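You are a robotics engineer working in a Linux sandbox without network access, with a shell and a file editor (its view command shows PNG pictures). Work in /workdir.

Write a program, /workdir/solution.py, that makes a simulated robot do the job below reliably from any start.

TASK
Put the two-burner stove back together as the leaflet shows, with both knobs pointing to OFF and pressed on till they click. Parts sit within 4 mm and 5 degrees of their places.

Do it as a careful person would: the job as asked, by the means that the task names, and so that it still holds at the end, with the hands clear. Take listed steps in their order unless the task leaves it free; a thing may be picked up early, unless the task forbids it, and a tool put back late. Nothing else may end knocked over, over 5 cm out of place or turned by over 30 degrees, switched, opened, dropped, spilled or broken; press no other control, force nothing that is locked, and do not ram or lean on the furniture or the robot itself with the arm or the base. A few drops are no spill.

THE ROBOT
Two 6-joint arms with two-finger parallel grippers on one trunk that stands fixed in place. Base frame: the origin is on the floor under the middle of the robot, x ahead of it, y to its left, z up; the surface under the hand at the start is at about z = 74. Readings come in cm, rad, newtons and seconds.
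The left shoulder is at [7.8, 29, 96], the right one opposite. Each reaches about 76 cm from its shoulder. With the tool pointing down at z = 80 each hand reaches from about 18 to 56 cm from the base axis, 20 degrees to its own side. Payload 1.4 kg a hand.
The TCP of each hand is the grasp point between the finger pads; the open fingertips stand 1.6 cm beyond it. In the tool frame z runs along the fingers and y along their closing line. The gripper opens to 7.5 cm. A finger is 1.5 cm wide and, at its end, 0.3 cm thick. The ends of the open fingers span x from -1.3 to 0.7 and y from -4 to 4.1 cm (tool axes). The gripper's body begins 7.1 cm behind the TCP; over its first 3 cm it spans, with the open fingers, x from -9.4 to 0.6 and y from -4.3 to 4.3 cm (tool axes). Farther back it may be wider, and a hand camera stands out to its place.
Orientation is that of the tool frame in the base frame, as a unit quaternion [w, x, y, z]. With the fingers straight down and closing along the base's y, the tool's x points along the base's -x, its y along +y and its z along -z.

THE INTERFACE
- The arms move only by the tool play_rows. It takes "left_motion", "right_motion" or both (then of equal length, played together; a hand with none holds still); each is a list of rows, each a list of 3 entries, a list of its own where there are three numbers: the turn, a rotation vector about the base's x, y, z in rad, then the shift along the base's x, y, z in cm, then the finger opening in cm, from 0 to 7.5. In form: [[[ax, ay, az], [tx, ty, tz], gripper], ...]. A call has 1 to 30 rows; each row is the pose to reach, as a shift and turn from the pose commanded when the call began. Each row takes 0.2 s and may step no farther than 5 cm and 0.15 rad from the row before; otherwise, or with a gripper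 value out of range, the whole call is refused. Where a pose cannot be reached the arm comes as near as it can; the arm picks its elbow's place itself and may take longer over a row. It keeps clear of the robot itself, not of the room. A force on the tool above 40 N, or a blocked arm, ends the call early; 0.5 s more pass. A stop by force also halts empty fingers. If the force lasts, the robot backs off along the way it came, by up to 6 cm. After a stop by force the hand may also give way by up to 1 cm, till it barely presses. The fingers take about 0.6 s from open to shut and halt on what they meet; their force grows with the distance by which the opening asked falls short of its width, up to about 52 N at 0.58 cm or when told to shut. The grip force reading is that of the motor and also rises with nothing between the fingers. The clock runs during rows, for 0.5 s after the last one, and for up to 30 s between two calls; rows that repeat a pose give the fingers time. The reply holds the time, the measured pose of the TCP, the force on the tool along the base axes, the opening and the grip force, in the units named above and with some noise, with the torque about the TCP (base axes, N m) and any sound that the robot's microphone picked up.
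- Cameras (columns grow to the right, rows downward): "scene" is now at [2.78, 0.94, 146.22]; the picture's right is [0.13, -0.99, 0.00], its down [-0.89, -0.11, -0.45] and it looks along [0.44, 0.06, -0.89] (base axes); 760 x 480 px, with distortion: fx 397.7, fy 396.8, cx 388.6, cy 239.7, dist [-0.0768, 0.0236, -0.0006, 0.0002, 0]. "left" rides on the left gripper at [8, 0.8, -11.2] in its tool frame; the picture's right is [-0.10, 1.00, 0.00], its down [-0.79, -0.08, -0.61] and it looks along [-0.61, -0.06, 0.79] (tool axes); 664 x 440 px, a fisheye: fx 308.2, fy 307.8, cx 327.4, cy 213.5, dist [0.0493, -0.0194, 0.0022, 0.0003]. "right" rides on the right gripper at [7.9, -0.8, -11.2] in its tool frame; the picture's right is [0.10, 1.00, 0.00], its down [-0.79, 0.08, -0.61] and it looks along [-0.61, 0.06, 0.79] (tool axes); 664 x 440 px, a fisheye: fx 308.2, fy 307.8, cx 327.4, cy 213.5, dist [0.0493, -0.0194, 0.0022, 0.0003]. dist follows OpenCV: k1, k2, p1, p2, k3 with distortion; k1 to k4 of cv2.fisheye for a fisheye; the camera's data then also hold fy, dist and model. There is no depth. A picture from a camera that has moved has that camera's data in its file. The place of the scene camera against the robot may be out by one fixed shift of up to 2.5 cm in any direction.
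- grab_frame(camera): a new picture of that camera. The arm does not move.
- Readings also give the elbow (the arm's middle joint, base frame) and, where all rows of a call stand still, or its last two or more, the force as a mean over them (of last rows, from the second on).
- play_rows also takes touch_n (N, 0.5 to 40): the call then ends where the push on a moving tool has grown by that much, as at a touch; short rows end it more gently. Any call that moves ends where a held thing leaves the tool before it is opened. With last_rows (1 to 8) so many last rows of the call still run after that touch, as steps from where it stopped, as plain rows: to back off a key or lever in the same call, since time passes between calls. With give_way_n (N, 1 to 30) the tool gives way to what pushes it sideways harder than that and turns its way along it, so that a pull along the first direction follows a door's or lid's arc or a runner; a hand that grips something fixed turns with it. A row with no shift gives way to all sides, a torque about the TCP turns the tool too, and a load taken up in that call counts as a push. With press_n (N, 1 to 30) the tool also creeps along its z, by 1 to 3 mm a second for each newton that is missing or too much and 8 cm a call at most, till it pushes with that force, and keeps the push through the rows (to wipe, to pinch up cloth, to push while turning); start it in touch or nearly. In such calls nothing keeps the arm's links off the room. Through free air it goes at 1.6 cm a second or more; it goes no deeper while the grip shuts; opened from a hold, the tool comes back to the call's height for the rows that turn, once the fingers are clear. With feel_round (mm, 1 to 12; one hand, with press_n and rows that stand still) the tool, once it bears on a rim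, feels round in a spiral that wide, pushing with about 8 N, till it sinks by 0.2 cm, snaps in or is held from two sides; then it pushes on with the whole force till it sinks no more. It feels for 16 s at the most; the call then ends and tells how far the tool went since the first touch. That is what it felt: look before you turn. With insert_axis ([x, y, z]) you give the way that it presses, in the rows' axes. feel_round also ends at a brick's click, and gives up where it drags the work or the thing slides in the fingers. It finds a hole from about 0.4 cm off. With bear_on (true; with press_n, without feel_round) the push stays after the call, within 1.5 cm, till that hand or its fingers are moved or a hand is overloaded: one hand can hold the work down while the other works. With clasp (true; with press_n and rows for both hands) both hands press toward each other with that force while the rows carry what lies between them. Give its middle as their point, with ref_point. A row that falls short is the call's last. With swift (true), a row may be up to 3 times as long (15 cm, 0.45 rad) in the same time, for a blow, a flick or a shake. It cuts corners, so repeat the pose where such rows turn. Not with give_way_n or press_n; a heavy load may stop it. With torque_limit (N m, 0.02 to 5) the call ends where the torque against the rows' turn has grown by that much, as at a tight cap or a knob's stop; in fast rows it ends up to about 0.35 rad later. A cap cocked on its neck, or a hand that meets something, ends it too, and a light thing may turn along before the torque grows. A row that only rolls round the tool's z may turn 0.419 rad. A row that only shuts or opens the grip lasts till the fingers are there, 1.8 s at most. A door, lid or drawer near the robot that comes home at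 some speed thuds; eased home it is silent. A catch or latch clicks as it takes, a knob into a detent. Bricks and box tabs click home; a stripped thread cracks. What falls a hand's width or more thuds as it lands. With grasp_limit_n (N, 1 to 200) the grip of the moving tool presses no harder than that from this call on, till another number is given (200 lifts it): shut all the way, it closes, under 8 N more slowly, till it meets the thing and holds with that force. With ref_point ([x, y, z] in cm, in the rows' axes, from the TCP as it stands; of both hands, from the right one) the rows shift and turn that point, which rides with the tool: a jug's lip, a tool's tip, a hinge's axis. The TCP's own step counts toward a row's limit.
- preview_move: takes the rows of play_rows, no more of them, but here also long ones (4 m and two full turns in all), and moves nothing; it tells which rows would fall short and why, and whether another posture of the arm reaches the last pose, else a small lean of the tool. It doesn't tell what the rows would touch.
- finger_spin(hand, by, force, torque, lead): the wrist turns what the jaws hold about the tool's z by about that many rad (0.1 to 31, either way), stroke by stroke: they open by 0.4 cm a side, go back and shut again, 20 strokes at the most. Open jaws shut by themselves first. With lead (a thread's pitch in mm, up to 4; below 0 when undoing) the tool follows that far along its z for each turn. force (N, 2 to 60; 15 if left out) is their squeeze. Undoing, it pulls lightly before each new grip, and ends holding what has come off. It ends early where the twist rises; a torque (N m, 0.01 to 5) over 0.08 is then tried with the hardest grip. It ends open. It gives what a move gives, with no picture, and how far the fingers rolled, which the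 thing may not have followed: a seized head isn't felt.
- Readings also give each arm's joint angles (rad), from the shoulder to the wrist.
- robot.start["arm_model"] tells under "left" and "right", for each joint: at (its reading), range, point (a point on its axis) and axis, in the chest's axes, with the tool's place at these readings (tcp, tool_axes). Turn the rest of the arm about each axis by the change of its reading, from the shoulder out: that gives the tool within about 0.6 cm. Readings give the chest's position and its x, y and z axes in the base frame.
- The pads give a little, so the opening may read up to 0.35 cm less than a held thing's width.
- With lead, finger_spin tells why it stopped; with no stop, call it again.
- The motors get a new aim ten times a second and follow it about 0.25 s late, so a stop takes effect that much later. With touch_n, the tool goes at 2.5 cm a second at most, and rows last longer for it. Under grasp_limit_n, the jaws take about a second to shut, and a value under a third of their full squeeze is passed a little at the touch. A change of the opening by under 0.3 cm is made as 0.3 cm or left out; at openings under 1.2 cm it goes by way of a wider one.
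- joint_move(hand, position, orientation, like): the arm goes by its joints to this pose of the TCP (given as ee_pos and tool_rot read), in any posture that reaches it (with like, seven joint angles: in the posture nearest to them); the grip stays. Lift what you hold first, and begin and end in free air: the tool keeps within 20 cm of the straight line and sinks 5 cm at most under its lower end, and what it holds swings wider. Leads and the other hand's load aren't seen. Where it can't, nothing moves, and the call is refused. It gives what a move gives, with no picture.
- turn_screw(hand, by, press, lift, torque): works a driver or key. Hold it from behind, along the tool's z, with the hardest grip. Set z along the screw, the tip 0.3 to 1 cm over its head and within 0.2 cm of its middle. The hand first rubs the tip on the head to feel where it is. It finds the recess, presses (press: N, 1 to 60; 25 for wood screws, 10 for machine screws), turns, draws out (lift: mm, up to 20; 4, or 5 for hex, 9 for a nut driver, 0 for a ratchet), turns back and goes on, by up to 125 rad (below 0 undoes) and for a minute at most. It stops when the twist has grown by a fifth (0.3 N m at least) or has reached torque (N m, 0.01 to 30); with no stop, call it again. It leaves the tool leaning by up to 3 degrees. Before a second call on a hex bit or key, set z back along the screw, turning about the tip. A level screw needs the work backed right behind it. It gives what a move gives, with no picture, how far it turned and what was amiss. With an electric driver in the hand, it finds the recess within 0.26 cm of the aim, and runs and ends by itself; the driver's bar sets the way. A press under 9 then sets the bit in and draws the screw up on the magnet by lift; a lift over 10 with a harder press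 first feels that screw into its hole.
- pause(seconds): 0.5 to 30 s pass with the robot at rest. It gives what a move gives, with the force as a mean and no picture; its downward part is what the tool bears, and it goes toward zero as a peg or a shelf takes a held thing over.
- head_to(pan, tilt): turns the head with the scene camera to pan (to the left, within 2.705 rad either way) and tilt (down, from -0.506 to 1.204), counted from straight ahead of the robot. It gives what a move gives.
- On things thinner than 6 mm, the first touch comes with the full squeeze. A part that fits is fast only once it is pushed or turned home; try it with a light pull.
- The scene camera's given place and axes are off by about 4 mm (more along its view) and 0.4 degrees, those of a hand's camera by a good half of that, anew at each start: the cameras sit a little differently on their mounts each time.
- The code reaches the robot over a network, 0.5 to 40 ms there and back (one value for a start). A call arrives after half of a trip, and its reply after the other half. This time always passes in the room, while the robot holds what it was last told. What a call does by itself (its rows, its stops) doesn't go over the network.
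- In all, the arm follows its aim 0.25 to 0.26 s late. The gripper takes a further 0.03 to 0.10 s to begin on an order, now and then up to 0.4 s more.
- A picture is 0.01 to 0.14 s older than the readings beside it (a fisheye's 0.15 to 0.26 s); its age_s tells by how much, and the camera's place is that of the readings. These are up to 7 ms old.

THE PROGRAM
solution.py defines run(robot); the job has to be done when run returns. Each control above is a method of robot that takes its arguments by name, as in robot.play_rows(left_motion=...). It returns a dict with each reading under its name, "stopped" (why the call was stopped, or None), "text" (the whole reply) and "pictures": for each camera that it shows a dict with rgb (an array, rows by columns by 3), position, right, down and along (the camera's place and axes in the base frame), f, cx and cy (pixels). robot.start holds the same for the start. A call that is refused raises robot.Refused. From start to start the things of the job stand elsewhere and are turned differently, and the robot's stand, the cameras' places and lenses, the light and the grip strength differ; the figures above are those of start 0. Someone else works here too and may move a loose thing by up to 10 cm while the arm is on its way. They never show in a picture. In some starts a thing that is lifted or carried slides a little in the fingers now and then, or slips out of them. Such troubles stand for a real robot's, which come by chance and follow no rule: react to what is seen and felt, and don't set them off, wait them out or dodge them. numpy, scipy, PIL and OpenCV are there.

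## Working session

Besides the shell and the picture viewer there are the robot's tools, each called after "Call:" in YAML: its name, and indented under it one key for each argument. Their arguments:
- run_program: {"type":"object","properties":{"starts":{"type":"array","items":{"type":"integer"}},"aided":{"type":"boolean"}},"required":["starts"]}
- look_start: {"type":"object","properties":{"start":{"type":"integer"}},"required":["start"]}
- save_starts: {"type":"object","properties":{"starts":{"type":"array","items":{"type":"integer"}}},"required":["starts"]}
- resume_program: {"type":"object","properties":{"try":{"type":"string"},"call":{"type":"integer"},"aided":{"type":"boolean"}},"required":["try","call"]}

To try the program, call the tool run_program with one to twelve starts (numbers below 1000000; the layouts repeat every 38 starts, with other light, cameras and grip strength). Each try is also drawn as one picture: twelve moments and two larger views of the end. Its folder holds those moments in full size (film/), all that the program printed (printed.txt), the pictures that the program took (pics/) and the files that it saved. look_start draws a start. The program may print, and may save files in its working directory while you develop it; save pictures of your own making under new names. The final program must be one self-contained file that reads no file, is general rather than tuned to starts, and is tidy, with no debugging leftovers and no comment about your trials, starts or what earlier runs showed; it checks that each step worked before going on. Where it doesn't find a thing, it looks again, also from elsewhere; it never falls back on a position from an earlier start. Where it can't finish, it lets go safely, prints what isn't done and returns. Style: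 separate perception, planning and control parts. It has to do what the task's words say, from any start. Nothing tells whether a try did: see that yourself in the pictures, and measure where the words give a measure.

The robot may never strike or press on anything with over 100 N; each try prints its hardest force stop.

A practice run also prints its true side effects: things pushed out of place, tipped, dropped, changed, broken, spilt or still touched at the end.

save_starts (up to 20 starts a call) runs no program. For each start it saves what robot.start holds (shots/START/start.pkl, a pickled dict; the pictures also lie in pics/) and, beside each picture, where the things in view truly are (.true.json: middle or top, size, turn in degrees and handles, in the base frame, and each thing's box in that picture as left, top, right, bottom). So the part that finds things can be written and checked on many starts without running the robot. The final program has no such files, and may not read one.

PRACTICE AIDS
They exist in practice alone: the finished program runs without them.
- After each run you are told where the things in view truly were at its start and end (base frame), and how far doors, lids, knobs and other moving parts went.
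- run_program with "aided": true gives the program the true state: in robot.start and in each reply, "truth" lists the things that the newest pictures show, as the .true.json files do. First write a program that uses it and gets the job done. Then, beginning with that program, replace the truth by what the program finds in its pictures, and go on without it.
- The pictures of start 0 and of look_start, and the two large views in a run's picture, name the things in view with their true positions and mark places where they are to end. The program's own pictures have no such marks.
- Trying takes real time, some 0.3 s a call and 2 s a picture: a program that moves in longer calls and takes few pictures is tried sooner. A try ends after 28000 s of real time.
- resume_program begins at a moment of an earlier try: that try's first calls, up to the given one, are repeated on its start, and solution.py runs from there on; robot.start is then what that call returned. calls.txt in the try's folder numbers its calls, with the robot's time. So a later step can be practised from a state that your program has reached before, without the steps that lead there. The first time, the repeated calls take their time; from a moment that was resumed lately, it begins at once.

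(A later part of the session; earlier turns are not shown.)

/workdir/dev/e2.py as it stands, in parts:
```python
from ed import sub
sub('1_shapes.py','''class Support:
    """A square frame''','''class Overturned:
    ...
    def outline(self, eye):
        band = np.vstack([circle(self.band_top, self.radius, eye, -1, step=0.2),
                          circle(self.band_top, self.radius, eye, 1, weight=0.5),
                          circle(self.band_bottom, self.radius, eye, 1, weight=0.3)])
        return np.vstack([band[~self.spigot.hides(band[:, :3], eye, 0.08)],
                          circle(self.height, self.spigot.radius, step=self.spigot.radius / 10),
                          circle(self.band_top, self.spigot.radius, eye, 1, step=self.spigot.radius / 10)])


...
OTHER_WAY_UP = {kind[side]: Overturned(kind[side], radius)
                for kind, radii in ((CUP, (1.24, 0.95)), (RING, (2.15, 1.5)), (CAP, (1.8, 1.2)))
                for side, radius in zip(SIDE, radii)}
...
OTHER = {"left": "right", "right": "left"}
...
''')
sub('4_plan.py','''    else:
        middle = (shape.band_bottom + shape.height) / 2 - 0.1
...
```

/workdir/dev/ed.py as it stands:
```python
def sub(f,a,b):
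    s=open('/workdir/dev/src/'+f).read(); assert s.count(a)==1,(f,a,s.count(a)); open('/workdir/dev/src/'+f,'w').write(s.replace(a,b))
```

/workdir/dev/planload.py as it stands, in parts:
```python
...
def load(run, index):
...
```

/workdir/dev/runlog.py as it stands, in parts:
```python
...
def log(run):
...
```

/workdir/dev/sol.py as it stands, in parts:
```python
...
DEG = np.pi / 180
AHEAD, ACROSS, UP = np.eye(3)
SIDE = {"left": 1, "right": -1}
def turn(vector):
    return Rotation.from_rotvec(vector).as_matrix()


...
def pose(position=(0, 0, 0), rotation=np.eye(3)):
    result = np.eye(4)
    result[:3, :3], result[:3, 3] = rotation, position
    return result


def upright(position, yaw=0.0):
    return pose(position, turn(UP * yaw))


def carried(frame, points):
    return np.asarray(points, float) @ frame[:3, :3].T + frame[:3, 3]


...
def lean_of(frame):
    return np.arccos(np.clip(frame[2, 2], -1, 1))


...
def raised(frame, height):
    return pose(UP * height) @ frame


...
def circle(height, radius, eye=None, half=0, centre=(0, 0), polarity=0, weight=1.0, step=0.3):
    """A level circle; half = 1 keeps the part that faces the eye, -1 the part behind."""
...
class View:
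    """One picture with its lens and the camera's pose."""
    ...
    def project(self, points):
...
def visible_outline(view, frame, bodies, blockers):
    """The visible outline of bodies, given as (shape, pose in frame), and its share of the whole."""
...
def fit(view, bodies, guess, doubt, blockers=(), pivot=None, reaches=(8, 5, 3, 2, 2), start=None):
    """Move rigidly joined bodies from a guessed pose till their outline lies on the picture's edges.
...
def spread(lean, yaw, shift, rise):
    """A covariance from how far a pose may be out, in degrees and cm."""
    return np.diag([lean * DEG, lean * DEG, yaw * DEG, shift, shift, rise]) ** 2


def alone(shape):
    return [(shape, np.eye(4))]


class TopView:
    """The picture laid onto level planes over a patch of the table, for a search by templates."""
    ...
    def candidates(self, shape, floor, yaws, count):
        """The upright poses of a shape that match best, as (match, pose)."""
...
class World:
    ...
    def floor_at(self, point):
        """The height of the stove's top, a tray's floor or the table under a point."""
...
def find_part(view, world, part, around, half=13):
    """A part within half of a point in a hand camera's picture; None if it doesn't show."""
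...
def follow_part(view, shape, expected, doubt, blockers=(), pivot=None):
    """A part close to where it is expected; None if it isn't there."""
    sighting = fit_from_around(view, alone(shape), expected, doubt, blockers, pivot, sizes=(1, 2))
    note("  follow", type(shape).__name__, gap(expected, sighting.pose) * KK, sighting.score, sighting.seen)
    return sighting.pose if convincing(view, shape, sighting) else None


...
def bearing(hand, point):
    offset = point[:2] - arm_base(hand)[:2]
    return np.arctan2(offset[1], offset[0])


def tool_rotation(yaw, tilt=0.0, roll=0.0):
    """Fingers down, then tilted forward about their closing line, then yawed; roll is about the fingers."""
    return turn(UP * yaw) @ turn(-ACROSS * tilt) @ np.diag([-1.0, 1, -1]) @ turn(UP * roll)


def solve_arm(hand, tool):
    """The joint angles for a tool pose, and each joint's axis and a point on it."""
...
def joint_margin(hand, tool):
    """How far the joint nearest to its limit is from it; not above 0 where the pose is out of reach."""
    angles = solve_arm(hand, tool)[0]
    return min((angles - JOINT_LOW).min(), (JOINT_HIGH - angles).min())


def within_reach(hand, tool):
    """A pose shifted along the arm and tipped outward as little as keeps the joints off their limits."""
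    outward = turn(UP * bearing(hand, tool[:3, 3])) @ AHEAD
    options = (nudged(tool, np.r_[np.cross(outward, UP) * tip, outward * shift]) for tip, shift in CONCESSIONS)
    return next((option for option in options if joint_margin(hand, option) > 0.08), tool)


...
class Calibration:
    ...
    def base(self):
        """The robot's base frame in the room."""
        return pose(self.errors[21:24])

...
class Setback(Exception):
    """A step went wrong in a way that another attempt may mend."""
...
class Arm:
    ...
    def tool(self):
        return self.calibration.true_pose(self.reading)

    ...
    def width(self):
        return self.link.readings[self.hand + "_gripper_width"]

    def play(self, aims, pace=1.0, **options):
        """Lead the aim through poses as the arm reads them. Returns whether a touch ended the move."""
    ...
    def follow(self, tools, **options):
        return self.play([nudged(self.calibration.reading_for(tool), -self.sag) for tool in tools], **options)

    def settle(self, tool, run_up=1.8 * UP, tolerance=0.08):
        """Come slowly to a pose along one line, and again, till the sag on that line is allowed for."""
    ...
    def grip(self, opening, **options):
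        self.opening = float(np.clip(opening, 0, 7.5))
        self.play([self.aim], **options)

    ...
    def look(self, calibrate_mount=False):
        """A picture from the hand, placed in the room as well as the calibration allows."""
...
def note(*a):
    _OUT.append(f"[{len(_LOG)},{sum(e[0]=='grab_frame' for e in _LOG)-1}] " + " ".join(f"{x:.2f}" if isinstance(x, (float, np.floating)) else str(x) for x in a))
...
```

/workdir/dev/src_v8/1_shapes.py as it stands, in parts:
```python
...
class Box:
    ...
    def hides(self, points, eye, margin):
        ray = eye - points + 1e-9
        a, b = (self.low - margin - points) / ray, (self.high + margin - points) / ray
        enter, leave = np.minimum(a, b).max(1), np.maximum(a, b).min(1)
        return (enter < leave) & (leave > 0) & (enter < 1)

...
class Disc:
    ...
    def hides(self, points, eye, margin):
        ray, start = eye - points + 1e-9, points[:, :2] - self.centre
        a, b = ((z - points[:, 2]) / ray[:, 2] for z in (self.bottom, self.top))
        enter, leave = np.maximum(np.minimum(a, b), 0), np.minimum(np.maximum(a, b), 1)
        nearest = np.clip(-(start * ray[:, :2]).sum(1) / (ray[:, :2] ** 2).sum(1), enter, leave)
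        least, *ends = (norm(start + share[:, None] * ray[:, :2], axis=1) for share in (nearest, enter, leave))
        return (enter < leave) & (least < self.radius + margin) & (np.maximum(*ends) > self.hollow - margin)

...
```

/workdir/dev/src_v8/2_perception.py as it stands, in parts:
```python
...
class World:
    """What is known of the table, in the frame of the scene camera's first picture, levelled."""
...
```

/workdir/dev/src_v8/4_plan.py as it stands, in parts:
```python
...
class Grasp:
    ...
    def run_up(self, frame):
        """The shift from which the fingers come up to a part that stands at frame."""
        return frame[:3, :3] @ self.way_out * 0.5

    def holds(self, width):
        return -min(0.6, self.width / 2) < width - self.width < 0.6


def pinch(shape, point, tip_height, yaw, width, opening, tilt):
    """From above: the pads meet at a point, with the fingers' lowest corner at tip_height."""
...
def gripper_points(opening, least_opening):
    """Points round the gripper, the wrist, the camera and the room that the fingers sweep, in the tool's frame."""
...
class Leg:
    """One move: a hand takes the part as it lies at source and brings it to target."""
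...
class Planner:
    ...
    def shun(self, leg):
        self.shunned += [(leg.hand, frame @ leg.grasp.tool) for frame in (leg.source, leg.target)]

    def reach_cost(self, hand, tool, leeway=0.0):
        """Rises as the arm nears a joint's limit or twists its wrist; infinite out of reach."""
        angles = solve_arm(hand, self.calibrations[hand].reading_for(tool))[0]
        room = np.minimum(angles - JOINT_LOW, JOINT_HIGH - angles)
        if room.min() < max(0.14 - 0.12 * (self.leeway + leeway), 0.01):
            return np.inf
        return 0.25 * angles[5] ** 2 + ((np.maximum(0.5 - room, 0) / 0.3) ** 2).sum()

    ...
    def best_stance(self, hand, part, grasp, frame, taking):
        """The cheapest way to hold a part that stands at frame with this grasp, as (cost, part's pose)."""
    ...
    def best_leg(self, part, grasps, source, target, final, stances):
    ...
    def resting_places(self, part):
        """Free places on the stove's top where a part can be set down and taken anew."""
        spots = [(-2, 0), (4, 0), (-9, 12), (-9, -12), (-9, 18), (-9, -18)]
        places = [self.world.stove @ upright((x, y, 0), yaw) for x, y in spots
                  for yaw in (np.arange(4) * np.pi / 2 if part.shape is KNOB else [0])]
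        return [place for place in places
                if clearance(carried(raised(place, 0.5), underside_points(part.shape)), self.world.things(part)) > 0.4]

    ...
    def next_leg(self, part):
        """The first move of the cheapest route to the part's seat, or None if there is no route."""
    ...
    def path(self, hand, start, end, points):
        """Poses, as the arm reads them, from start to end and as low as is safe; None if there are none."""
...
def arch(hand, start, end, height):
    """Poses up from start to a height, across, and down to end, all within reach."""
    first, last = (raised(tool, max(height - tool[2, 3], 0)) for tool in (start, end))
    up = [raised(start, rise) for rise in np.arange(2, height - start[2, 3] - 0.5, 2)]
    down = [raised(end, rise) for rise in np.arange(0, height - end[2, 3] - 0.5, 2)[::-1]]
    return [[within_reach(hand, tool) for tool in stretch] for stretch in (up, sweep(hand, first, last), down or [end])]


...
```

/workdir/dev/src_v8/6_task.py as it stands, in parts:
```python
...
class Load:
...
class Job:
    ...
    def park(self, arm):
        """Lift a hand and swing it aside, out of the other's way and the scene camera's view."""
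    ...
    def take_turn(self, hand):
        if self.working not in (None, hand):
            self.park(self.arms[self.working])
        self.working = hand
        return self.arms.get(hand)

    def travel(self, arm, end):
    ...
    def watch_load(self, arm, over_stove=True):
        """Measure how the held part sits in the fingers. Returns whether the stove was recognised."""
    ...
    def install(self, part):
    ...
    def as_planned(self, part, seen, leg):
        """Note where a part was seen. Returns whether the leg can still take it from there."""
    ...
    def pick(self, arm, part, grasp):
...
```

```bash
cd /workdir/dev; python - <<'EOF'
s=open('e2.py').read()
i=s.index("sub('4_plan.py'")
s=s[:i]+'''
sub('4_plan.py',"""    else:
        middle = (shape.band_bottom + shape.height) / 2 - 0.1
        ways = [((0, 0, middle), shape.band_bottom - 0.2, 0, 2 * shape.radius, min(2 * shape.radius + 1.6, 7.5))]
""","""    elif isinstance(shape, Overturned):
        ways = [across_band(shape, shape.band_top / 2, 0.12)]
    else:
        ways = [across_band(shape, (shape.band_bottom + shape.height) / 2 - 0.1, shape.band_bottom - 0.2)]
""")
sub('4_plan.py',"""def aslant(""",\'\'\'def across_band(shape, height, tip_height):
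    """The terms of a pinch across a round part's whole width."""
    return (0, 0, height), tip_height, 0, 2 * shape.radius, min(2 * shape.radius + 1.6, 7.5)


def aslant(\'\'\')
sub('4_plan.py',"""DETOUR = 4.0                # the cost of one more leg in a route
""","""DETOUR = 4.0                # the cost of one more leg in a route
MEETINGS = [pose((38, 4 * sign, 99), turn(-AHEAD * sign * np.pi / 2)) for sign in SIDE.values()]    # of the two hands
""")
sub('4_plan.py',"""        best = self.best_leg(part, grasps, source, goal, True, stances)
        total = best.cost
""","""        if isinstance(part.shape, Overturned):
            best = min((self.best_leg(part, grasps, source, place, False, stances) for place in MEETINGS), key=lambda leg: leg.cost)
            return best.cost, best
        best = self.best_leg(part, grasps, source, goal, True, stances)
        total = best.cost
""")
sub('4_plan.py',"""    def best_slide(self, part):""",\'\'\'    def taking_over(self, hand, part, offered):
        """How a hand takes an overturned part from the other hand and stands it on the stove; None if it can't."""
        shape = OTHER_WAY_UP[part.shape]
        grasp = pinch(shape, *across_band(shape, shape.band_bottom, 0), 0)
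        grasp.opening = 7.5
        sources = [offered @ upright(UP * shape.height, yaw) @ pose(rotation=turn(AHEAD * np.pi)) for yaw in (np.pi / 2, -np.pi / 2)]
        source = min(sources, key=lambda frame: self.reach_cost(hand, frame @ grasp.tool, leeway=1))
        cost, target = min((self.best_stance(hand, part, grasp, place, False) for place in self.resting_places(part)),
                           key=lambda option: option[0], default=(np.inf, None))
        return Leg(hand, grasp, source, target, cost) if cost < np.inf else None

    def best_slide(self, part):\'\'\')
sub('4_plan.py',"isinstance(part.shape, (Socket, Cap)):\\n                slide","part.shape in OTHER_WAY_UP:\\n                slide")
sub('6_task.py',"""                self.planner.shun(leg)
""","""                self.planner.shun(leg)
                arm, part.upset = self.arms[self.working], True
""")
sub('6_task.py',"""        if self.as_planned(part, seen, leg):
""","""        if self.as_planned(part, seen, leg) and part.shape is shape:
""")
sub('6_task.py',"""            return self.as_planned(part, find_part(view, world, part, part.pose[:3, 3]) if seen is None else seen, leg)
""","""            seen = find_part(view, world, part, part.pose[:3, 3]) if seen is None or part.upset else seen
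            return self.as_planned(part, seen, leg) and part.shape is shape
""")
sub('6_task.py',"""            self.pick(arm, part, leg.grasp)
            self.put(arm, leg.target, leg.final)
""","""            self.pick(arm, part, leg.grasp)
            if not leg.final and lean_of(leg.target) > 1:
                arm, leg = self.hand_over(arm, part, leg.target)
            self.put(arm, leg.target, leg.final)
""")
sub('6_task.py',"""    def put(self, arm, goal, final):""",\'\'\'    def hand_over(self, giver, part, meeting):
        """Right an overturned part by passing it to the other hand. Returns that arm and its leg."""
        self.travel(giver, meeting @ inv(self.load.held))
        self.watch_load(giver, over_stove=False)
        taker, shape = self.arms[OTHER[giver.hand]], OTHER_WAY_UP[part.shape]
        leg = self.planner.taking_over(taker.hand, part, giver.tool @ self.load.held)
        if leg is None:
            raise Setback("there is no room to set it down")
        try:
            self.take_from_air(taker, shape, leg.grasp, leg.source)
        except Setback:
            self.let_go(taker)
            self.park(taker)
            raise
        part.shape, self.load = shape, Load(part, leg.grasp, inv(leg.grasp.tool), leg.target)
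        self.let_go(giver)
        self.take_turn(taker.hand)
        return taker, leg

    def take_from_air(self, arm, shape, grasp, place):
        arm.opening = grasp.opening
        self.travel(arm, place @ raised(grasp.clear, 4))
        for back in (1.5, 0, 0):
            place = follow_part(arm.look(), shape, place, spread(4, 4, 0.7, 0.7))
            if place is None:
                raise Setback("it doesn't show in the other hand")
            arm.settle(place @ raised(grasp.clear, back), grasp.run_up(place), 0.15)
        arm.follow([place @ grasp.tool], pace=0.16, touch_n=12)
        arm.grip(0)
        note("  taken", arm.width, grasp.width)
        if not grasp.holds(arm.width):
            raise Setback("the other hand has missed it")

    @staticmethod
    def let_go(arm, way_back=5):
        with suppress(Setback):
            arm.grip(7.5)
            arm.play([within_reach(arm.hand, arm.aim @ pose(-way_back * UP))], pace=0.4)

    def put(self, arm, goal, final):\'\'\')
sub('6_task.py',"""        points, load = gripper_points(arm.opening, arm.opening), self.load
""","""        points, load = gripper_points(arm.opening, arm.opening), self.load if arm.hand == self.working else None
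""")
'''
open('e2.py','w').write(s)
EOF
PYTHONPATH=. python e2.py; ./build.sh; cat /tmp/upto.txt
cat > t3.py <<'EOF'
from planload import *
from sol import *
import time
pl,part=load('026_start115',(262,))
part.shape=OTHER_WAY_UP[part.shape]
def show(hand,aims):
    A=np.array([solve_arm(hand,t)[0] for t in aims]); print(hand,len(aims),'margin',min(joint_margin(hand,t) for t in aims),'maxstep',np.abs(np.diff(A,axis=0)).max(0), 'minz',min(t[2,3] for t in aims)); print(A[::3])
for pos in ([32.9,-37,74.9],[45,32,74.9],[66,-32,74.9],[42,0,80.7]):
    part.pose=upright(pos); part.pose[2,3]=pl.world.floor_at(np.array(pos))
    t=time.time(); leg=pl.next_leg(part); print(pos,leg.hand,leg.cost,leg.sliding,np.arccos(-leg.grasp.tool[2,2])/DEG,time.time()-t)
    if leg.sliding: continue
    g=leg.grasp; keep=part.pose; part.pose=None
    aims=pl.path(leg.hand,raised(leg.source@g.tool,3),leg.target@g.tool,gripper_points(g.opening,g.opening)); show(leg.hand,aims)
    l2=pl.taking_over(OTHER[leg.hand],part,leg.target); h=l2.hand; g2=l2.grasp
    spot=np.array([13,48*SIDE[h],99]); park=pose(spot,tool_rotation(bearing(h,spot)))
    show(h,pl.path(h,park,l2.source@raised(g2.clear,4),gripper_points(7.5,7.5)))
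    show(h,pl.path(h,l2.source@g2.tool,raised(l2.target@g2.tool,7),gripper_points(7.5,7.5)))
    h=leg.hand; spot=np.array([13,48*SIDE[h],99]); park=pose(spot,tool_rotation(bearing(h,spot)))
    show(h,sum(arch(h,leg.target@g.tool@pose(-5*UP),park,95),[]))
EOF
python t3.py
```

```text
Traceback (most recent call last):
  File "/workdir/dev/t3.py", line 4, in <module>
    pl,part=load('026_start115',(262,))
            ~~~~^^^^^^^^^^^^^^^^^^^^^^^
  File "/workdir/dev/planload.py", line 4, in load
    S=pickle.load(open(f'/workdir/runs/{run}/plans.pkl','rb'))
                  ~~~~^^^^^^^^^^^^^^^^^^^^^^^^^^^^^^^^^^^^^^^
FileNotFoundError: [Errno 2] No such file or directory: '/workdir/runs/026_start115/plans.pkl'
```

```bash
cd /workdir/dev; sleep 45; cat /tmp/upto.txt; pgrep -af upto; ls /workdir/runs/026_start115; python t3.py
```

```text
KeyboardInterrupt('stop at 263')
calls.txt
film
film.png
log.pkl
notes.txt
pics
plans.pkl
printed.txt
solution.py
[32.9, -37, 74.9] right 1.5171856076407708 False 0.0 2.606024742126465
right 17 margin 0.2546944270470055 maxstep [0.06 0.14 0.06 0.49 0.11 0.34] minz 79.14811384662174
[[-0.1   0.35  2.23  0.54  1.56 -0.85]
 [-0.05  0.08  2.36  0.44  1.78 -0.98]
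 [-0.02 -0.08  2.42  0.38  2.07 -1.08]
 [ 0.03 -0.11  2.42  0.26  2.39 -1.11]
 [ 0.12 -0.05  2.43 -0.07  2.69 -0.94]
 [ 0.28  0.21  2.49 -1.19  2.85 -0.18]]
left 23 margin 0.19758502326097674 maxstep [0.11 0.14 0.08 0.52 0.08 0.36] minz 98.04085168408506
[[ 1.26 -0.11  1.92  1.31  1.57  0.04]
 [ 1.13 -0.1   1.92  1.27  1.35  0.12]
 [ 0.99 -0.06  1.93  1.23  1.12  0.19]
 [ 0.81 -0.    1.93  1.16  0.89  0.22]
 [ 0.6   0.08  1.95  1.05  0.67  0.2 ]
 [ 0.34  0.15  2.    0.82  0.45  0.08]
 [ 0.05  0.21  2.14  0.17  0.26 -0.37]
 [-0.27  0.48  2.28 -1.24  0.26 -1.35]]
left 13 margin 0.3405689349558306 maxstep [0.05 0.15 0.09 0.55 0.14 0.37] minz 88.84314262558725
[[-0.42  0.53  2.18 -1.19  0.42 -1.34]
 [-0.33  0.28  2.    0.31  0.48 -0.33]
 [-0.34  0.26  1.87  0.81  0.86 -0.02]
 [-0.43  0.27  1.83  0.95  1.28  0.  ]
 [-0.52  0.32  1.82  0.98  1.55 -0.04]]
right 20 margin 0.08201911832482178 maxstep [0.13 0.29 0.06 0.75 0.14 0.52] minz 99.0
[[ 0.12  0.25  2.38 -1.06  3.02 -0.26]
 [-0.19 -0.28  2.47  0.1   2.73 -0.93]
 [-0.37 -0.55  2.46  0.43  2.34 -0.85]
 [-0.46 -0.62  2.36  0.69  1.93 -0.65]
 [-0.6  -0.51  2.21  0.93  1.65 -0.39]
 [-0.85 -0.33  2.05  1.16  1.54 -0.16]
 [-1.2  -0.13  1.91  1.37  1.57  0.  ]]
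[45, 32, 74.9] left 1.7617112805819266 False 12.000000000000016 2.439465045928955
left 16 margin 0.4050236950378132 maxstep [0.11 0.13 0.16 0.19 0.27 0.16] minz 79.3248355631973
[[ 0.16  0.95  1.24  1.13  1.48 -0.37]
 [-0.16  0.68  1.5   0.92  1.79 -0.1 ]
 [-0.41  0.3   1.97  0.44  1.91  0.32]
 [-0.5  -0.06  2.4  -0.08  1.67  0.78]
 [-0.38 -0.2   2.6  -0.41  0.98  1.07]
 [-0.29 -0.07  2.58 -0.65  0.45  1.07]]
right 24 margin 0.22793482318640823 maxstep [0.1  0.13 0.03 0.33 0.07 0.21] minz 97.96300804496505
[[-1.23 -0.17  1.98  1.31  1.55  0.01]
 [-1.09 -0.25  2.03  1.2   1.73 -0.1 ]
 [-0.94 -0.28  2.08  1.1   1.93 -0.2 ]
 [-0.77 -0.27  2.12  0.97  2.15 -0.26]
 [-0.58 -0.21  2.16  0.8   2.37 -0.26]
 [-0.34 -0.12  2.2   0.53  2.57 -0.17]
 [-0.07  0.01  2.27  0.03  2.74  0.1 ]
 [ 0.23  0.27  2.32 -0.86  2.81  0.65]]
right 11 margin 0.40989154488268276 maxstep [0.05 0.18 0.07 0.52 0.16 0.33] minz 88.73328591439599
[[ 0.49  0.46  2.17 -1.13  2.65  0.86]
 [ 0.39  0.12  2.11  0.19  2.46  0.07]
 [ 0.43  0.13  1.98  0.69  2.   -0.08]
 [ 0.52  0.34  1.8   0.98  1.57  0.02]]
left 20 margin 0.17056359138529786 maxstep [0.15 0.14 0.06 0.16 0.17 0.11] minz 99.0
[[-0.15 -0.16  2.53 -0.33  0.33  1.24]
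 [ 0.02 -0.54  2.59  0.09  0.78  1.22]
 [ 0.07 -0.71  2.51  0.42  1.29  1.01]
 [ 0.15 -0.63  2.35  0.71  1.66  0.69]
 [ 0.39 -0.44  2.16  1.    1.78  0.38]
 [ 0.76 -0.27  2.01  1.22  1.72  0.14]
 [ 1.2  -0.13  1.91  1.37  1.57 -0.  ]]
[66, -32, 74.9] right 4.4191863267181155 False 27.00000000000001 2.126065731048584
right 20 margin 0.1561971861061171 maxstep [0.04 0.1  0.15 0.23 0.08 0.14] minz 81.58656494376037
[[ 0.    1.16  0.72  0.77  1.45  0.28]
 [ 0.04  0.89  1.11  0.7   1.66  0.44]
 [ 0.07  0.67  1.44  0.59  1.89  0.59]
 [ 0.09  0.47  1.76  0.39  2.11  0.76]
 [ 0.13  0.29  2.07  0.07  2.3   1.  ]
 [ 0.19  0.17  2.38 -0.44  2.41  1.35]
 [ 0.31  0.19  2.63 -1.13  2.37  1.74]]
left 23 margin 0.22696857100630696 maxstep [0.1  0.15 0.04 0.37 0.08 0.24] minz 98.04085168408506
[[ 1.26 -0.11  1.92  1.31  1.57  0.04]
 [ 1.02 -0.26  2.03  1.15  1.48  0.16]
 [ 0.83 -0.36  2.13  0.98  1.32  0.29]
 [ 0.65 -0.41  2.23  0.79  1.11  0.4 ]
 [ 0.47 -0.38  2.3   0.58  0.87  0.46]
 [ 0.26 -0.27  2.36  0.28  0.63  0.45]
 [ 0.   -0.07  2.4  -0.22  0.41  0.26]
 [-0.29  0.3   2.38 -1.16  0.29 -0.3 ]]
left 13 margin 0.4147383816151049 maxstep [0.02 0.18 0.1  0.42 0.14 0.26] minz 88.84314262558725
[[-0.46  0.36  2.28 -1.12  0.45 -0.29]
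 [-0.44 -0.03  2.32 -0.11  0.76  0.22]
 [-0.49 -0.09  2.22  0.38  1.16  0.24]
 [-0.54  0.1   2.01  0.74  1.46  0.09]
 [-0.52  0.32  1.82  0.98  1.55 -0.04]]
right 20 margin 0.14950567881275934 maxstep [0.14 0.1  0.12 0.41 0.08 0.27] minz 99.0
[[ 0.11  0.04  2.69 -0.94  2.56  1.62]
 [-0.27 -0.11  2.4   0.22  2.69  0.91]
 [-0.56 -0.02  2.1   0.96  2.54  0.35]
 [-0.79  0.01  1.95  1.25  2.29  0.13]
 [-0.96 -0.01  1.88  1.36  2.05  0.05]
 [-1.1  -0.06  1.87  1.39  1.81  0.01]
 [-1.2  -0.13  1.91  1.37  1.57  0.  ]]
[42, 0, 80.7] left 4.1463004386323705 False 12.000000000000016 4.514691591262817
left 10 margin 0.4179542782445306 maxstep [0.09 0.22 0.27 0.48 0.18 0.28] minz 85.29406927996222
[[-0.86  0.8   1.25  1.07  1.76  1.48]
 [-0.67  0.25  1.91  0.58  1.3   1.57]
 [-0.42 -0.05  2.31  0.11  0.76  1.49]
 [-0.29 -0.07  2.58 -0.65  0.45  1.07]]
right 24 margin 0.22793482318640823 maxstep [0.1  0.13 0.03 0.33 0.07 0.21] minz 97.96300804496505
[[-1.23 -0.17  1.98  1.31  1.55  0.01]
 [-1.09 -0.25  2.03  1.2   1.73 -0.1 ]
 [-0.94 -0.28  2.08  1.1   1.93 -0.2 ]
 [-0.77 -0.27  2.12  0.97  2.15 -0.26]
 [-0.58 -0.21  2.16  0.8   2.37 -0.26]
 [-0.34 -0.12  2.2   0.53  2.57 -0.17]
 [-0.07  0.01  2.27  0.03  2.74  0.1 ]
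 [ 0.23  0.27  2.32 -0.86  2.81  0.65]]
right 11 margin 0.40989154488268276 maxstep [0.05 0.18 0.07 0.52 0.16 0.33] minz 88.73328591439599
[[ 0.49  0.46  2.17 -1.13  2.65  0.86]
 [ 0.39  0.12  2.11  0.19  2.46  0.07]
 [ 0.43  0.13  1.98  0.69  2.   -0.08]
 [ 0.52  0.34  1.8   0.98  1.57  0.02]]
left 20 margin 0.17056359138529786 maxstep [0.15 0.14 0.06 0.16 0.17 0.11] minz 99.0
[[-0.15 -0.16  2.53 -0.33  0.33  1.24]
 [ 0.02 -0.54  2.59  0.09  0.78  1.22]
 [ 0.07 -0.71  2.51  0.42  1.29  1.01]
 [ 0.15 -0.63  2.35  0.71  1.66  0.69]
 [ 0.39 -0.44  2.16  1.    1.78  0.38]
 [ 0.76 -0.27  2.01  1.22  1.72  0.14]
 [ 1.2  -0.13  1.91  1.37  1.57 -0.  ]]
```

```bash
cd /workdir/dev; sed -n 255,266p ../runs/026_start115/calls.txt | cut -c1-150; cat > e3.py <<'EOF'
from ed import sub
sub('4_plan.py',"""MEETINGS = [pose((38, 4 * sign, 99), turn(-AHEAD * sign * np.pi / 2)) for sign in SIDE.values()]    # of the two hands
""","""MEETINGS = [pose((39, 0, 98), turn(-UP * sign * 15 * DEG) @ turn(-AHEAD * sign * 90 * DEG)) for sign in SIDE.values()]
""")
sub('6_task.py',"def let_go(arm, way_back=5):","def let_go(arm, way_back=4):")
EOF
PYTHONPATH=. python e3.py
cat > exp5.py <<'EOF'

# ---------------- HARNESS ----------------
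def restore(job, run_name, call):
    S = pickle.load(open(f'/workdir/runs/{run_name}/plans.pkl', 'rb'))
    s = [x for x in S if x['call'] == call][0]
    w = job.world = World(s['stove']); w.fixtures = [(globals()[n], p) for n, p in s['fixtures']]
    for p in w.parts: p.pose, p.seated = s['parts'][p.name]; p.home = p.seated
    for h, arm in job.arms.items():
        c = arm.calibration; c.errors, c.covariance, c.sighted_at = s['cal'][h]
        arm.look(calibrate_mount=True)
    job.planner = Planner(w, {h: a.calibration for h, a in job.arms.items()})
    return {p.name: p for p in w.parts}
def _run(robot):
    job = Job(robot)
    P = restore(job, '026_start115', 262)
    P['large burner cap'].upset = True
    job.install(P['large burner cap'])
    job.take_turn(None)
EOF
./build.sh exp5.py; python t3.py | grep -v '^ *\[\[\? *-\?[0-9]\.' | grep -v '^ \['
```

```text
255 482.8 s grab_frame
256 485.5 s play_rows
257 486.4 s play_rows
258 487.4 s play_rows
259 488.5 s play_rows
260 492.5 s play_rows
261 493.5 s head_to
262 493.5 s grab_frame
263 514.6 s play_rows
264 515.7 s pause
265 515.7 s grab_frame
266 518.1 s play_rows
[32.9, -37, 74.9] right 2.3957319991949704 False 15.000000000000018 2.7369861602783203
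right 19 margin 0.23112424151447364 maxstep [0.08 0.07 0.18 0.69 0.1  0.53] minz 80.86588100705289
left 22 margin 0.22696857100630696 maxstep [0.1  0.16 0.04 0.31 0.08 0.15] minz 97.54675500019913
left 13 margin 0.31212860651402385 maxstep [0.02 0.17 0.11 0.37 0.11 0.17] minz 88.84314262558725
right 22 margin 0.13127139384423225 maxstep [0.11 0.06 0.14 0.75 0.08 0.55] minz 98.43908918334749
[45, 32, 74.9] left 1.9853127383197249 False 20.999999999999982 2.523369550704956
left 17 margin 0.34044845169752647 maxstep [0.05 0.06 0.07 0.4  0.11 0.28] minz 79.52732015430313
right 22 margin 0.22793482318640823 maxstep [0.1  0.16 0.04 0.28 0.07 0.12] minz 97.96300804496505
right 13 margin 0.32555320413355915 maxstep [0.02 0.16 0.11 0.34 0.1  0.15] minz 88.73328591439599
left 22 margin 0.142721318848406 maxstep [0.11 0.08 0.11 0.52 0.08 0.36] minz 98.61389993628002
[66, -32, 74.9] right 3.9213895592859567 False 27.00000000000001 1.902381181716919
right 21 margin 0.1070449097664743 maxstep [0.04 0.08 0.11 0.27 0.08 0.17] minz 82.08656494376037
left 22 margin 0.22696857100630696 maxstep [0.1  0.16 0.04 0.31 0.08 0.15] minz 97.54675500019913
left 13 margin 0.31212860651402385 maxstep [0.02 0.17 0.11 0.37 0.11 0.17] minz 88.84314262558725
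right 22 margin 0.15009565321884688 maxstep [0.11 0.09 0.1  0.42 0.08 0.29] minz 98.78547419753163
[42, 0, 80.7] right 3.8315515299509757 False 27.00000000000001 4.489830732345581
right 12 margin 0.3807821215497358 maxstep [0.05 0.06 0.19 0.54 0.14 0.34] minz 85.6008445806557
left 22 margin 0.22696857100630696 maxstep [0.1  0.16 0.04 0.31 0.08 0.15] minz 97.54675500019913
left 13 margin 0.31212860651402385 maxstep [0.02 0.17 0.11 0.37 0.11 0.17] minz 88.84314262558725
right 22 margin 0.15009565321884688 maxstep [0.11 0.09 0.1  0.42 0.08 0.29] minz 98.78547419753163
```

Call:
resume_program:
  try: "026_start115"
  call: 261
  aided: true

```text
start 115: the program ran to its end; ended at 552 s after 35 calls; force stops 0; side effects: none; picture: runs/028_start115/film.png
truly, at the start (base frame, cm): two-burner stove middle [42.7, -2.7, 77.7], turned -89.0 degrees; drip pan middle [35.9, 47.2, 75.0], turned -112.0 degrees; large burner cup middle [72.7, -32.0, 75.0], turned -88.0 degrees; large flame ring middle [51.9, 29.6, 75.2], turned -88.0 degrees; large burner cap middle [31.1, -34.2, 75.0], turned 14.0 degrees; pan support middle [56.0, 45.5, 77.0], turned -88.0 degrees; drip pan middle [37.5, -52.2, 75.0], turned -89.0 degrees; small burner cup middle [59.8, 26.6, 75.4], turned 80.0 degrees; small flame ring middle [52.6, -38.1, 75.2], turned 51.0 degrees; small burner cap middle [41.2, 27.9, 75.0], turned 0.0 degrees; pan support middle [56.3, -51.9, 77.0], turned -89.0 degrees; stove knob middle [33.0, 33.3, 75.5], turned 9.0 degrees; stove knob middle [31.3, -41.5, 75.5], turned 168.0 degrees; green stove tray middle [47.1, 39.9, 74.6], turned -88.0 degrees; blue stove tray middle [47.3, -46.6, 74.6], turned -89.0 degrees; roti cloth middle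 [50.6, 68.1, 75.3], its own corners [[43.0, 68.6, 74.1], [50.6, 72.8, 74.1], [63.2, 73.2, 74.1], [51.9, 63.0, 74.1]], 30% lying open
truly, at the end (base frame, cm): two-burner stove middle [42.7, -2.7, 77.7], turned -89.0 degrees; drip pan middle [44.8, 9.4, 80.8], turned -172.0 degrees; large burner cup middle [44.7, 9.4, 81.5], turned -24.0 degrees; large flame ring middle [44.7, 9.4, 82.7], turned -114.0 degrees; large burner cap middle [44.6, 9.2, 84.2], turned -29.0 degrees; pan support middle [56.0, 45.5, 77.0], turned -88.0 degrees; drip pan middle [45.2, -14.8, 80.8], turned -44.0 degrees; small burner cup middle [45.2, -14.7, 81.5], turned 111.0 degrees; small flame ring middle [45.2, -14.7, 82.7], turned 97.0 degrees; small burner cap middle [41.2, 27.9, 75.0], turned 0.0 degrees; pan support middle [56.3, -51.9, 77.0], turned -89.0 degrees; stove knob middle [33.0, 33.3, 75.5], turned 9.0 degrees; stove knob middle [31.3, -41.5, 75.5], turned 168.0 degrees; blue stove tray middle [47.3, -46.6, 74.6], turned -89.0 degrees; green stove tray middle [47.1, 39.9, 74.6], turned -88.0 degrees
```

```bash
cd /workdir/dev; cat ../runs/028_start115/notes.txt | cut -c1-190; cat ../runs/028_start115/printed.txt
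```

```text
[4,1] == large burner cap right final cost 1.74 tilt 27.00 w 6.20 0.00 yaws 45.00 46.32
[7,2]   candidate large burner cap [ 33.24 -36.95  74.64] 0.61 0.89 1.11
[7,2]   candidate large burner cap [ 33.19 -37.    74.94] 0.46 0.97 0.57
[7,2]   ways [('Cap', np.float64(0.61), np.float64(0.89)), ('Overturned', np.float64(0.46), np.float64(0.97))]
[7,2]   seen [ 0.    0.   -0.    0.43 -0.17 -0.7 ]
[10,3]   follow Cap [-0.71  0.39 -0.   -0.01 -0.   -0.06] 0.68 0.84
[10,3]   candidate large burner cap [ 33.22 -36.95  74.58] 0.68 0.84 0.88
[10,3]   candidate large burner cap [ 33.19 -37.    74.84] 0.47 0.94 0.08
[10,3]   ways [('Cap', np.float64(0.68), np.float64(0.84)), ('Overturned', np.float64(0.47), np.float64(0.94))]
[10,3]   seen [ 0.    0.   -0.    0.41 -0.18 -0.76]
[12,3]    !! play_rows stopped in row 4 (right hand): the force on the tool changed by as much as was asked []
[12,3]   at it [-0.21 -0.22  0.09  0.05 -0.04  0.42]
[13,3]   grip width 6.02 6.20
[16,4]   follow Cap [-0.84  1.2  -0.06 -0.03 -0.06 -0.42] 0.77 0.77
[16,4]   in hand [-0.84  1.2  -0.06 -0.03 -0.06 -0.42]
[20,5]   follow Cap [ 0.14 -0.35 -0.04  0.06  0.02 -0.04] 0.85 0.77
[20,5]   stove [ 0.05  0.01  0.13 -0.33 -0.01  0.26] 0.68 0.34
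[25,6]   follow Cap [-0.05  0.14 -0.03  0.01 -0.    0.01] 0.79 0.76
[25,6]   stove [-0.04 -0.09  0.05 -0.02 -0.07  0.01] 0.71 0.23
[25,6]   servo [-0.23 -0.01  0.27  0.04  0.09 -0.  ]
[28,7]   follow Cap [-0.35  0.47  0.04 -0.04 -0.01 -0.03] 0.77 0.77
[28,7]   stove [-0.01 -0.04 -0.01  0.03 -0.04  0.07] 0.69 0.22
[28,7]   down [-0.48  0.51  0.08  0.03 -0.08  0.11] [-0.8, -0.2, 2.9]
[33,8]   stove [-0.03  0.02 -0.01  0.02 -0.03 -0.09] 0.70 0.23
[33,8]   follow Cap [ 0.38  0.35 -0.    0.07  0.03  0.03] 0.66 0.86
[33,8]   seat large burner cap [ 0.38  0.35 -0.    0.07  0.03  0.03]
[35,8] cpu 8.57
```

```bash
cd /workdir/dev; cat runlog.py; cat > spig.py <<'EOF'
"""spig.py run kind side pic:x,y,z ... : scan spigot radius for an overturned part (camera from readings only)."""
import sys,cv2,numpy as np
from runlog import log
from sol import *
import sol
run,kind,side=sys.argv[1:4]; base=getattr(sol,kind)[side]
L=log(run); P=[(k['camera'],r['pictures'][k['camera']],r.get('truth')) for n,k,r,_ in L if n=='grab_frame']
ims=[]
for a in sys.argv[4:]:
    i,xyz=a.split(':'); cam,pic,truth=P[int(i)]; v=View(pic); p=np.array(eval(xyz),float)
    top=TopView(v,p[:2],np.full(2,8),0.15)
    best=[]
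    for r in np.arange(0.8,base.radius-0.4,0.05):
        sh=Overturned(base,r)
        if not best or 1:
            gs=[g for f in (0,0.7,-0.6) for _,g in top.candidates(sh,p[2]+f,[0],1)]
        s=max((fit(v,alone(sh),g,spread(4,1,0.6,0.8)) for g in gs),key=lambda s:s.score)
        best.append((s.score,r,s))
    print(i,[(round(r,2),round(float(s),2)) for s,r,_ in sorted(best,key=lambda b:-b[0])[:5]])
    _,r,s=max(best,key=lambda b:b[0]); sh=Overturned(base,r)
    rows,_=visible_outline(v,s.pose,alone(sh),()); px=v.project(carried(s.pose,rows[:,:3])); c=px.mean(0).astype(int)
    K=4; im=cv2.resize(pic['rgb'][...,::-1],None,fx=K,fy=K,interpolation=cv2.INTER_CUBIC); im=(255*(im/255.)**0.7).astype(np.uint8)
    for q in px: cv2.circle(im,tuple(((q+0.5)*K).astype(int)),1,(0,0,255),-1)
    im=cv2.copyMakeBorder(im,400,400,400,400,0); x,y=c*K+400
    ims.append(im[y-240:y+240,x-300:x+300][::-1,::-1])
while len(ims)%2: ims.append(ims[0]*0)
cv2.imwrite('/tmp/a.png',np.vstack([np.hstack(ims[i:i+2]) for i in range(0,len(ims),2)]))
EOF
python spig.py 028_start115 CAP left 2:33,-37,74.4 3:33,-37,74.4 4:33,-37,77 8:45,9,83.6
```

```text
import pickle,glob,cv2,numpy as np
def log(run):
    d=glob.glob(f'/workdir/runs/{run}*')[0] if not glob.glob(f'/workdir/runs/{run}') else f'/workdir/runs/{run}'
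    L=pickle.load(open(d+'/log.pkl','rb')); F=sorted(glob.glob(d+'/pics/*.png'),key=lambda f:int(f.split('/')[-1].split('_')[0]))[3:]
    class Lazy(dict):
        def __missing__(s,k): return cv2.imread(s['file'])[...,::-1]
    i=0
    for n,k,r,_ in L:
        if n=='grab_frame':
            p=r['pictures'][k['camera']]; r['pictures'][k['camera']]=Lazy(p,file=F[i]); i+=1
    return LTraceback (most recent call last):
  File "/workdir/dev/spig.py", line 7, in <module>
    L=log(run); P=[(k['camera'],r['pictures'][k['camera']],r.get('truth')) for n,k,r,_ in L if n=='grab_frame']
  File "/workdir/dev/runlog.py", line 10, in log
    p=r['pictures'][k['camera']]; r['pictures'][k['camera']]=Lazy(p,file=F[i]); i+=1
                                                                         ~^^^
IndexError: list index out of range
```

View /tmp/a.png

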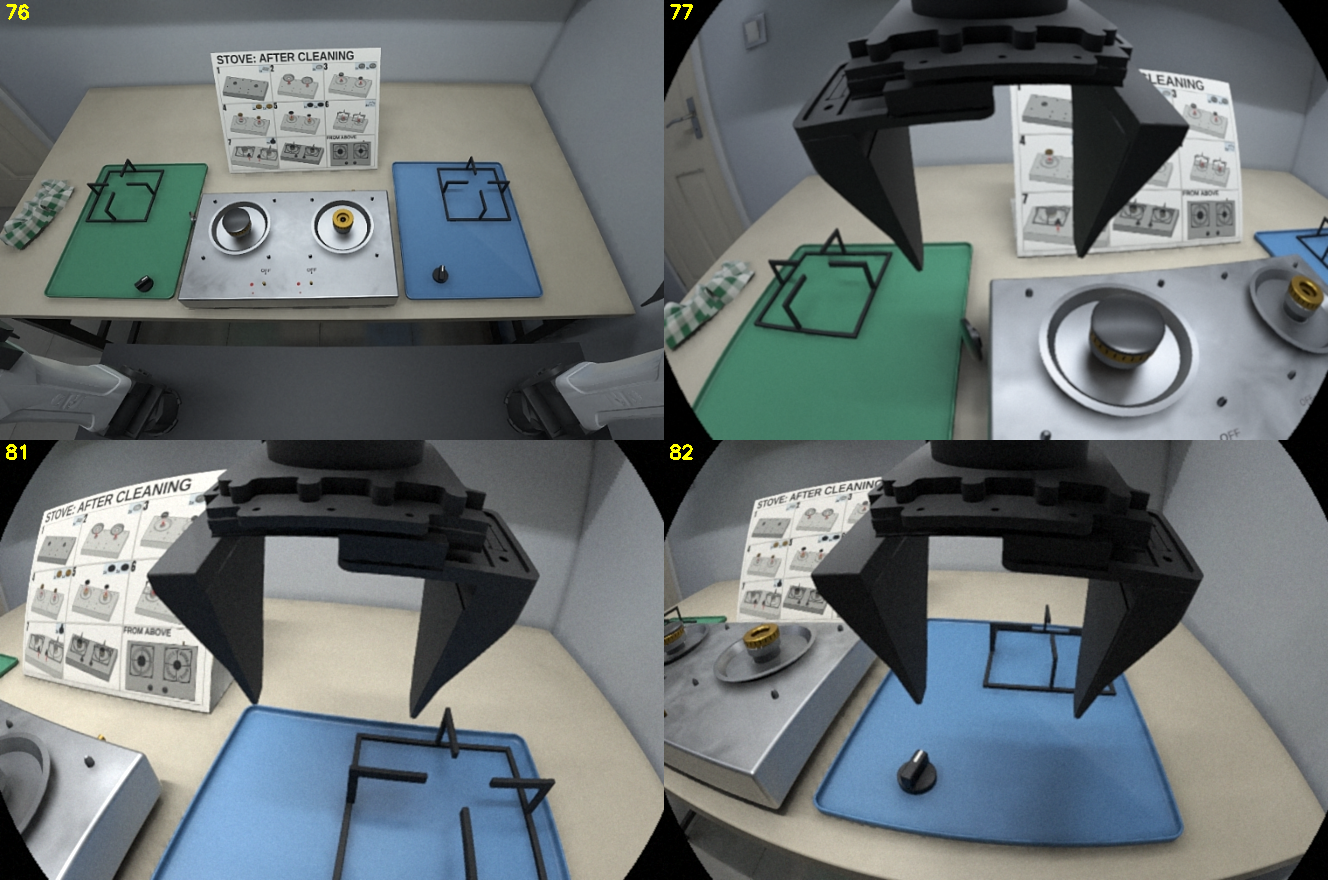

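```bash
cd /workdir/dev; ls ../runs/028_start115/pics | head -30; sed -i "s/int(f.split('\/')\[-1\].split('_')\[0\]))\[3:\]/int(f.split('\/')[-1].split('_')[0])); F=F[len(F)-sum(e[0]=='grab_frame' for e in L):]/" runlog.py; python spig.py 028_start115 CAP left 2:33,-37,74.4 3:33,-37,74.4 4:33,-37,77 8:45,9,83.6
```

```text
301_left.json
301_left.png
303_right.json
303_right.png
307_right.json
307_right.png
310_right.json
310_right.png
316_right.json
316_right.png
320_right.json
320_right.png
326_right.json
326_right.png
329_right.json
329_right.png
334_right.json
334_right.png
2 [(np.float64(1.85), 0.5), (np.float64(1.65), 0.47), (np.float64(1.8), 0.45), (np.float64(1.9), 0.45), (np.float64(1.6), 0.43)]
3 [(np.float64(1.85), 0.48), (np.float64(1.8), 0.47), (np.float64(1.75), 0.43), (np.float64(1.65), 0.43), (np.float64(1.7), 0.42)]
4 [(np.float64(1.85), 0.46), (np.float64(1.9), 0.42), (np.float64(1.8), 0.41), (np.float64(1.7), 0.4), (np.float64(1.65), 0.38)]
8 [(np.float64(1.85), 0.49), (np.float64(1.8), 0.47), (np.float64(1.65), 0.44), (np.float64(1.9), 0.44), (np.float64(1.7), 0.44)]
```

View /tmp/a.png

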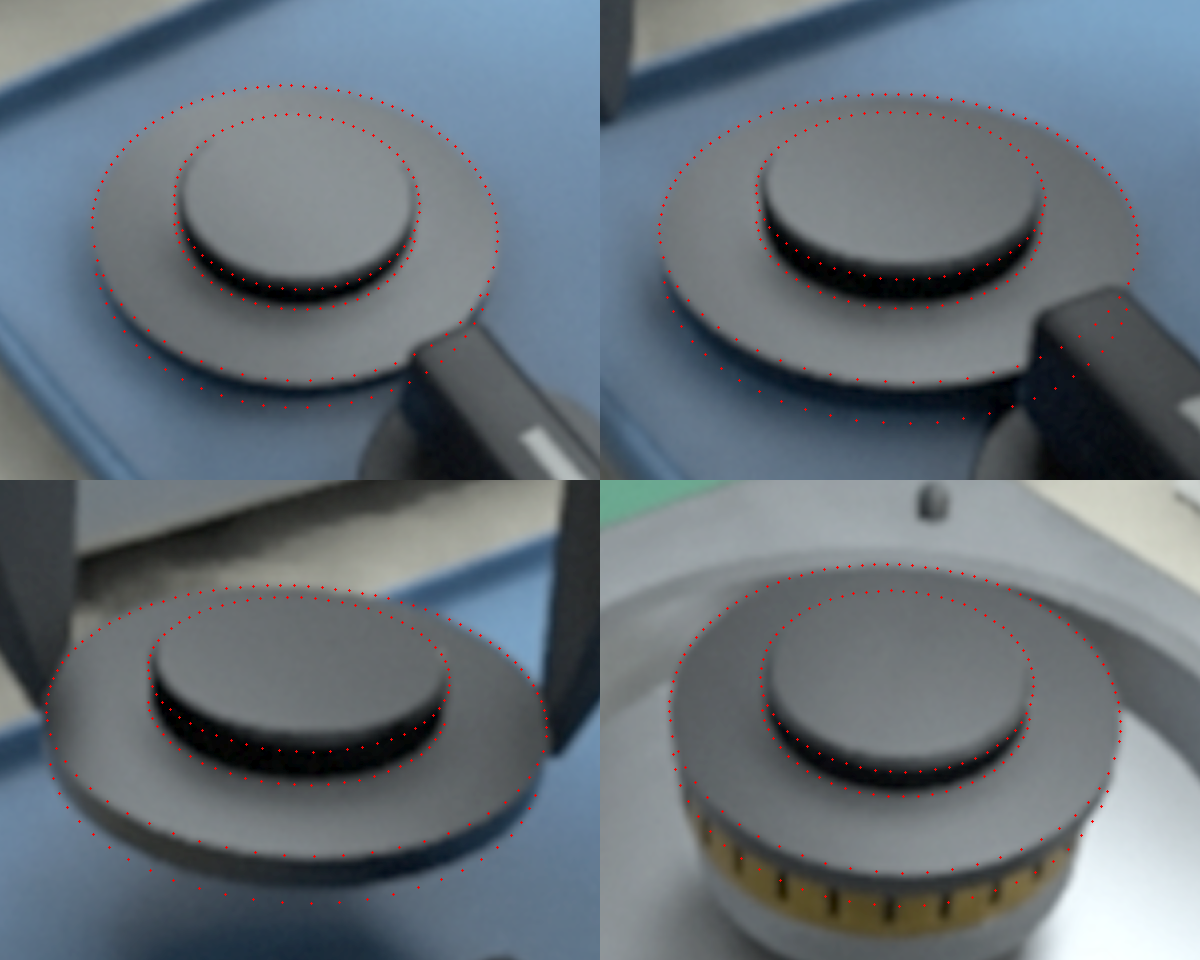

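```bash
cd /workdir/dev; cat > e4.py <<'EOF'
from ed import sub
sub('1_shapes.py','''        band = np.vstack([circle(self.band_top, self.radius, eye, -1, step=0.2),
                          circle(self.band_top, self.radius, eye, 1, weight=0.5),
                          circle(self.band_bottom, self.radius, eye, 1, weight=0.3)])
        return np.vstack([band[~self.spigot.hides(band[:, :3], eye, 0.08)],
                          circle(self.height, self.spigot.radius, step=self.spigot.radius / 10),
                          circle(self.band_top, self.spigot.radius, eye, 1, step=self.spigot.radius / 10)])
''','''        rim, radius = circle(self.band_top, self.radius, step=0.25), self.spigot.radius
        return np.vstack([rim[~self.spigot.hides(rim[:, :3], eye, 0.08)],
                          circle(self.height, radius - 0.12, eye, 1, polarity=-1, step=radius / 12),
                          circle(self.band_top, radius, eye, 1, polarity=1, step=radius / 12)])
''')
EOF
PYTHONPATH=. python e4.py; ./build.sh exp5.py;  python spig.py 028_start115 CAP left 2:33,-37,74.4 3:33,-37,74.4 4:33,-37,77 8:45,9,83.6; cp /tmp/a.png /tmp/b.png; python spig.py 024_start45 CUP right 72:56.1,36.2,74 63:56.1,36.2,74
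```

```text
2 [(np.float64(1.8), 0.61), (np.float64(1.75), 0.58), (np.float64(1.85), 0.57), (np.float64(1.7), 0.51), (np.float64(1.9), 0.47)]
3 [(np.float64(1.8), 0.58), (np.float64(1.85), 0.56), (np.float64(1.75), 0.51), (np.float64(1.45), 0.5), (np.float64(1.7), 0.49)]
4 [(np.float64(1.85), 0.57), (np.float64(1.8), 0.55), (np.float64(1.7), 0.48), (np.float64(1.65), 0.46), (np.float64(1.9), 0.46)]
8 [(np.float64(1.8), 0.64), (np.float64(1.85), 0.61), (np.float64(1.75), 0.58), (np.float64(1.7), 0.52), (np.float64(1.9), 0.49)]
72 [(np.float64(0.9), 0.68), (np.float64(0.95), 0.68), (np.float64(0.85), 0.66), (np.float64(0.8), 0.64), (np.float64(1.0), 0.64)]
63 [(np.float64(0.8), 0.4), (np.float64(0.85), 0.36), (np.float64(0.9), 0.31), (np.float64(1.3), 0.3), (np.float64(1.25), 0.29)]
```

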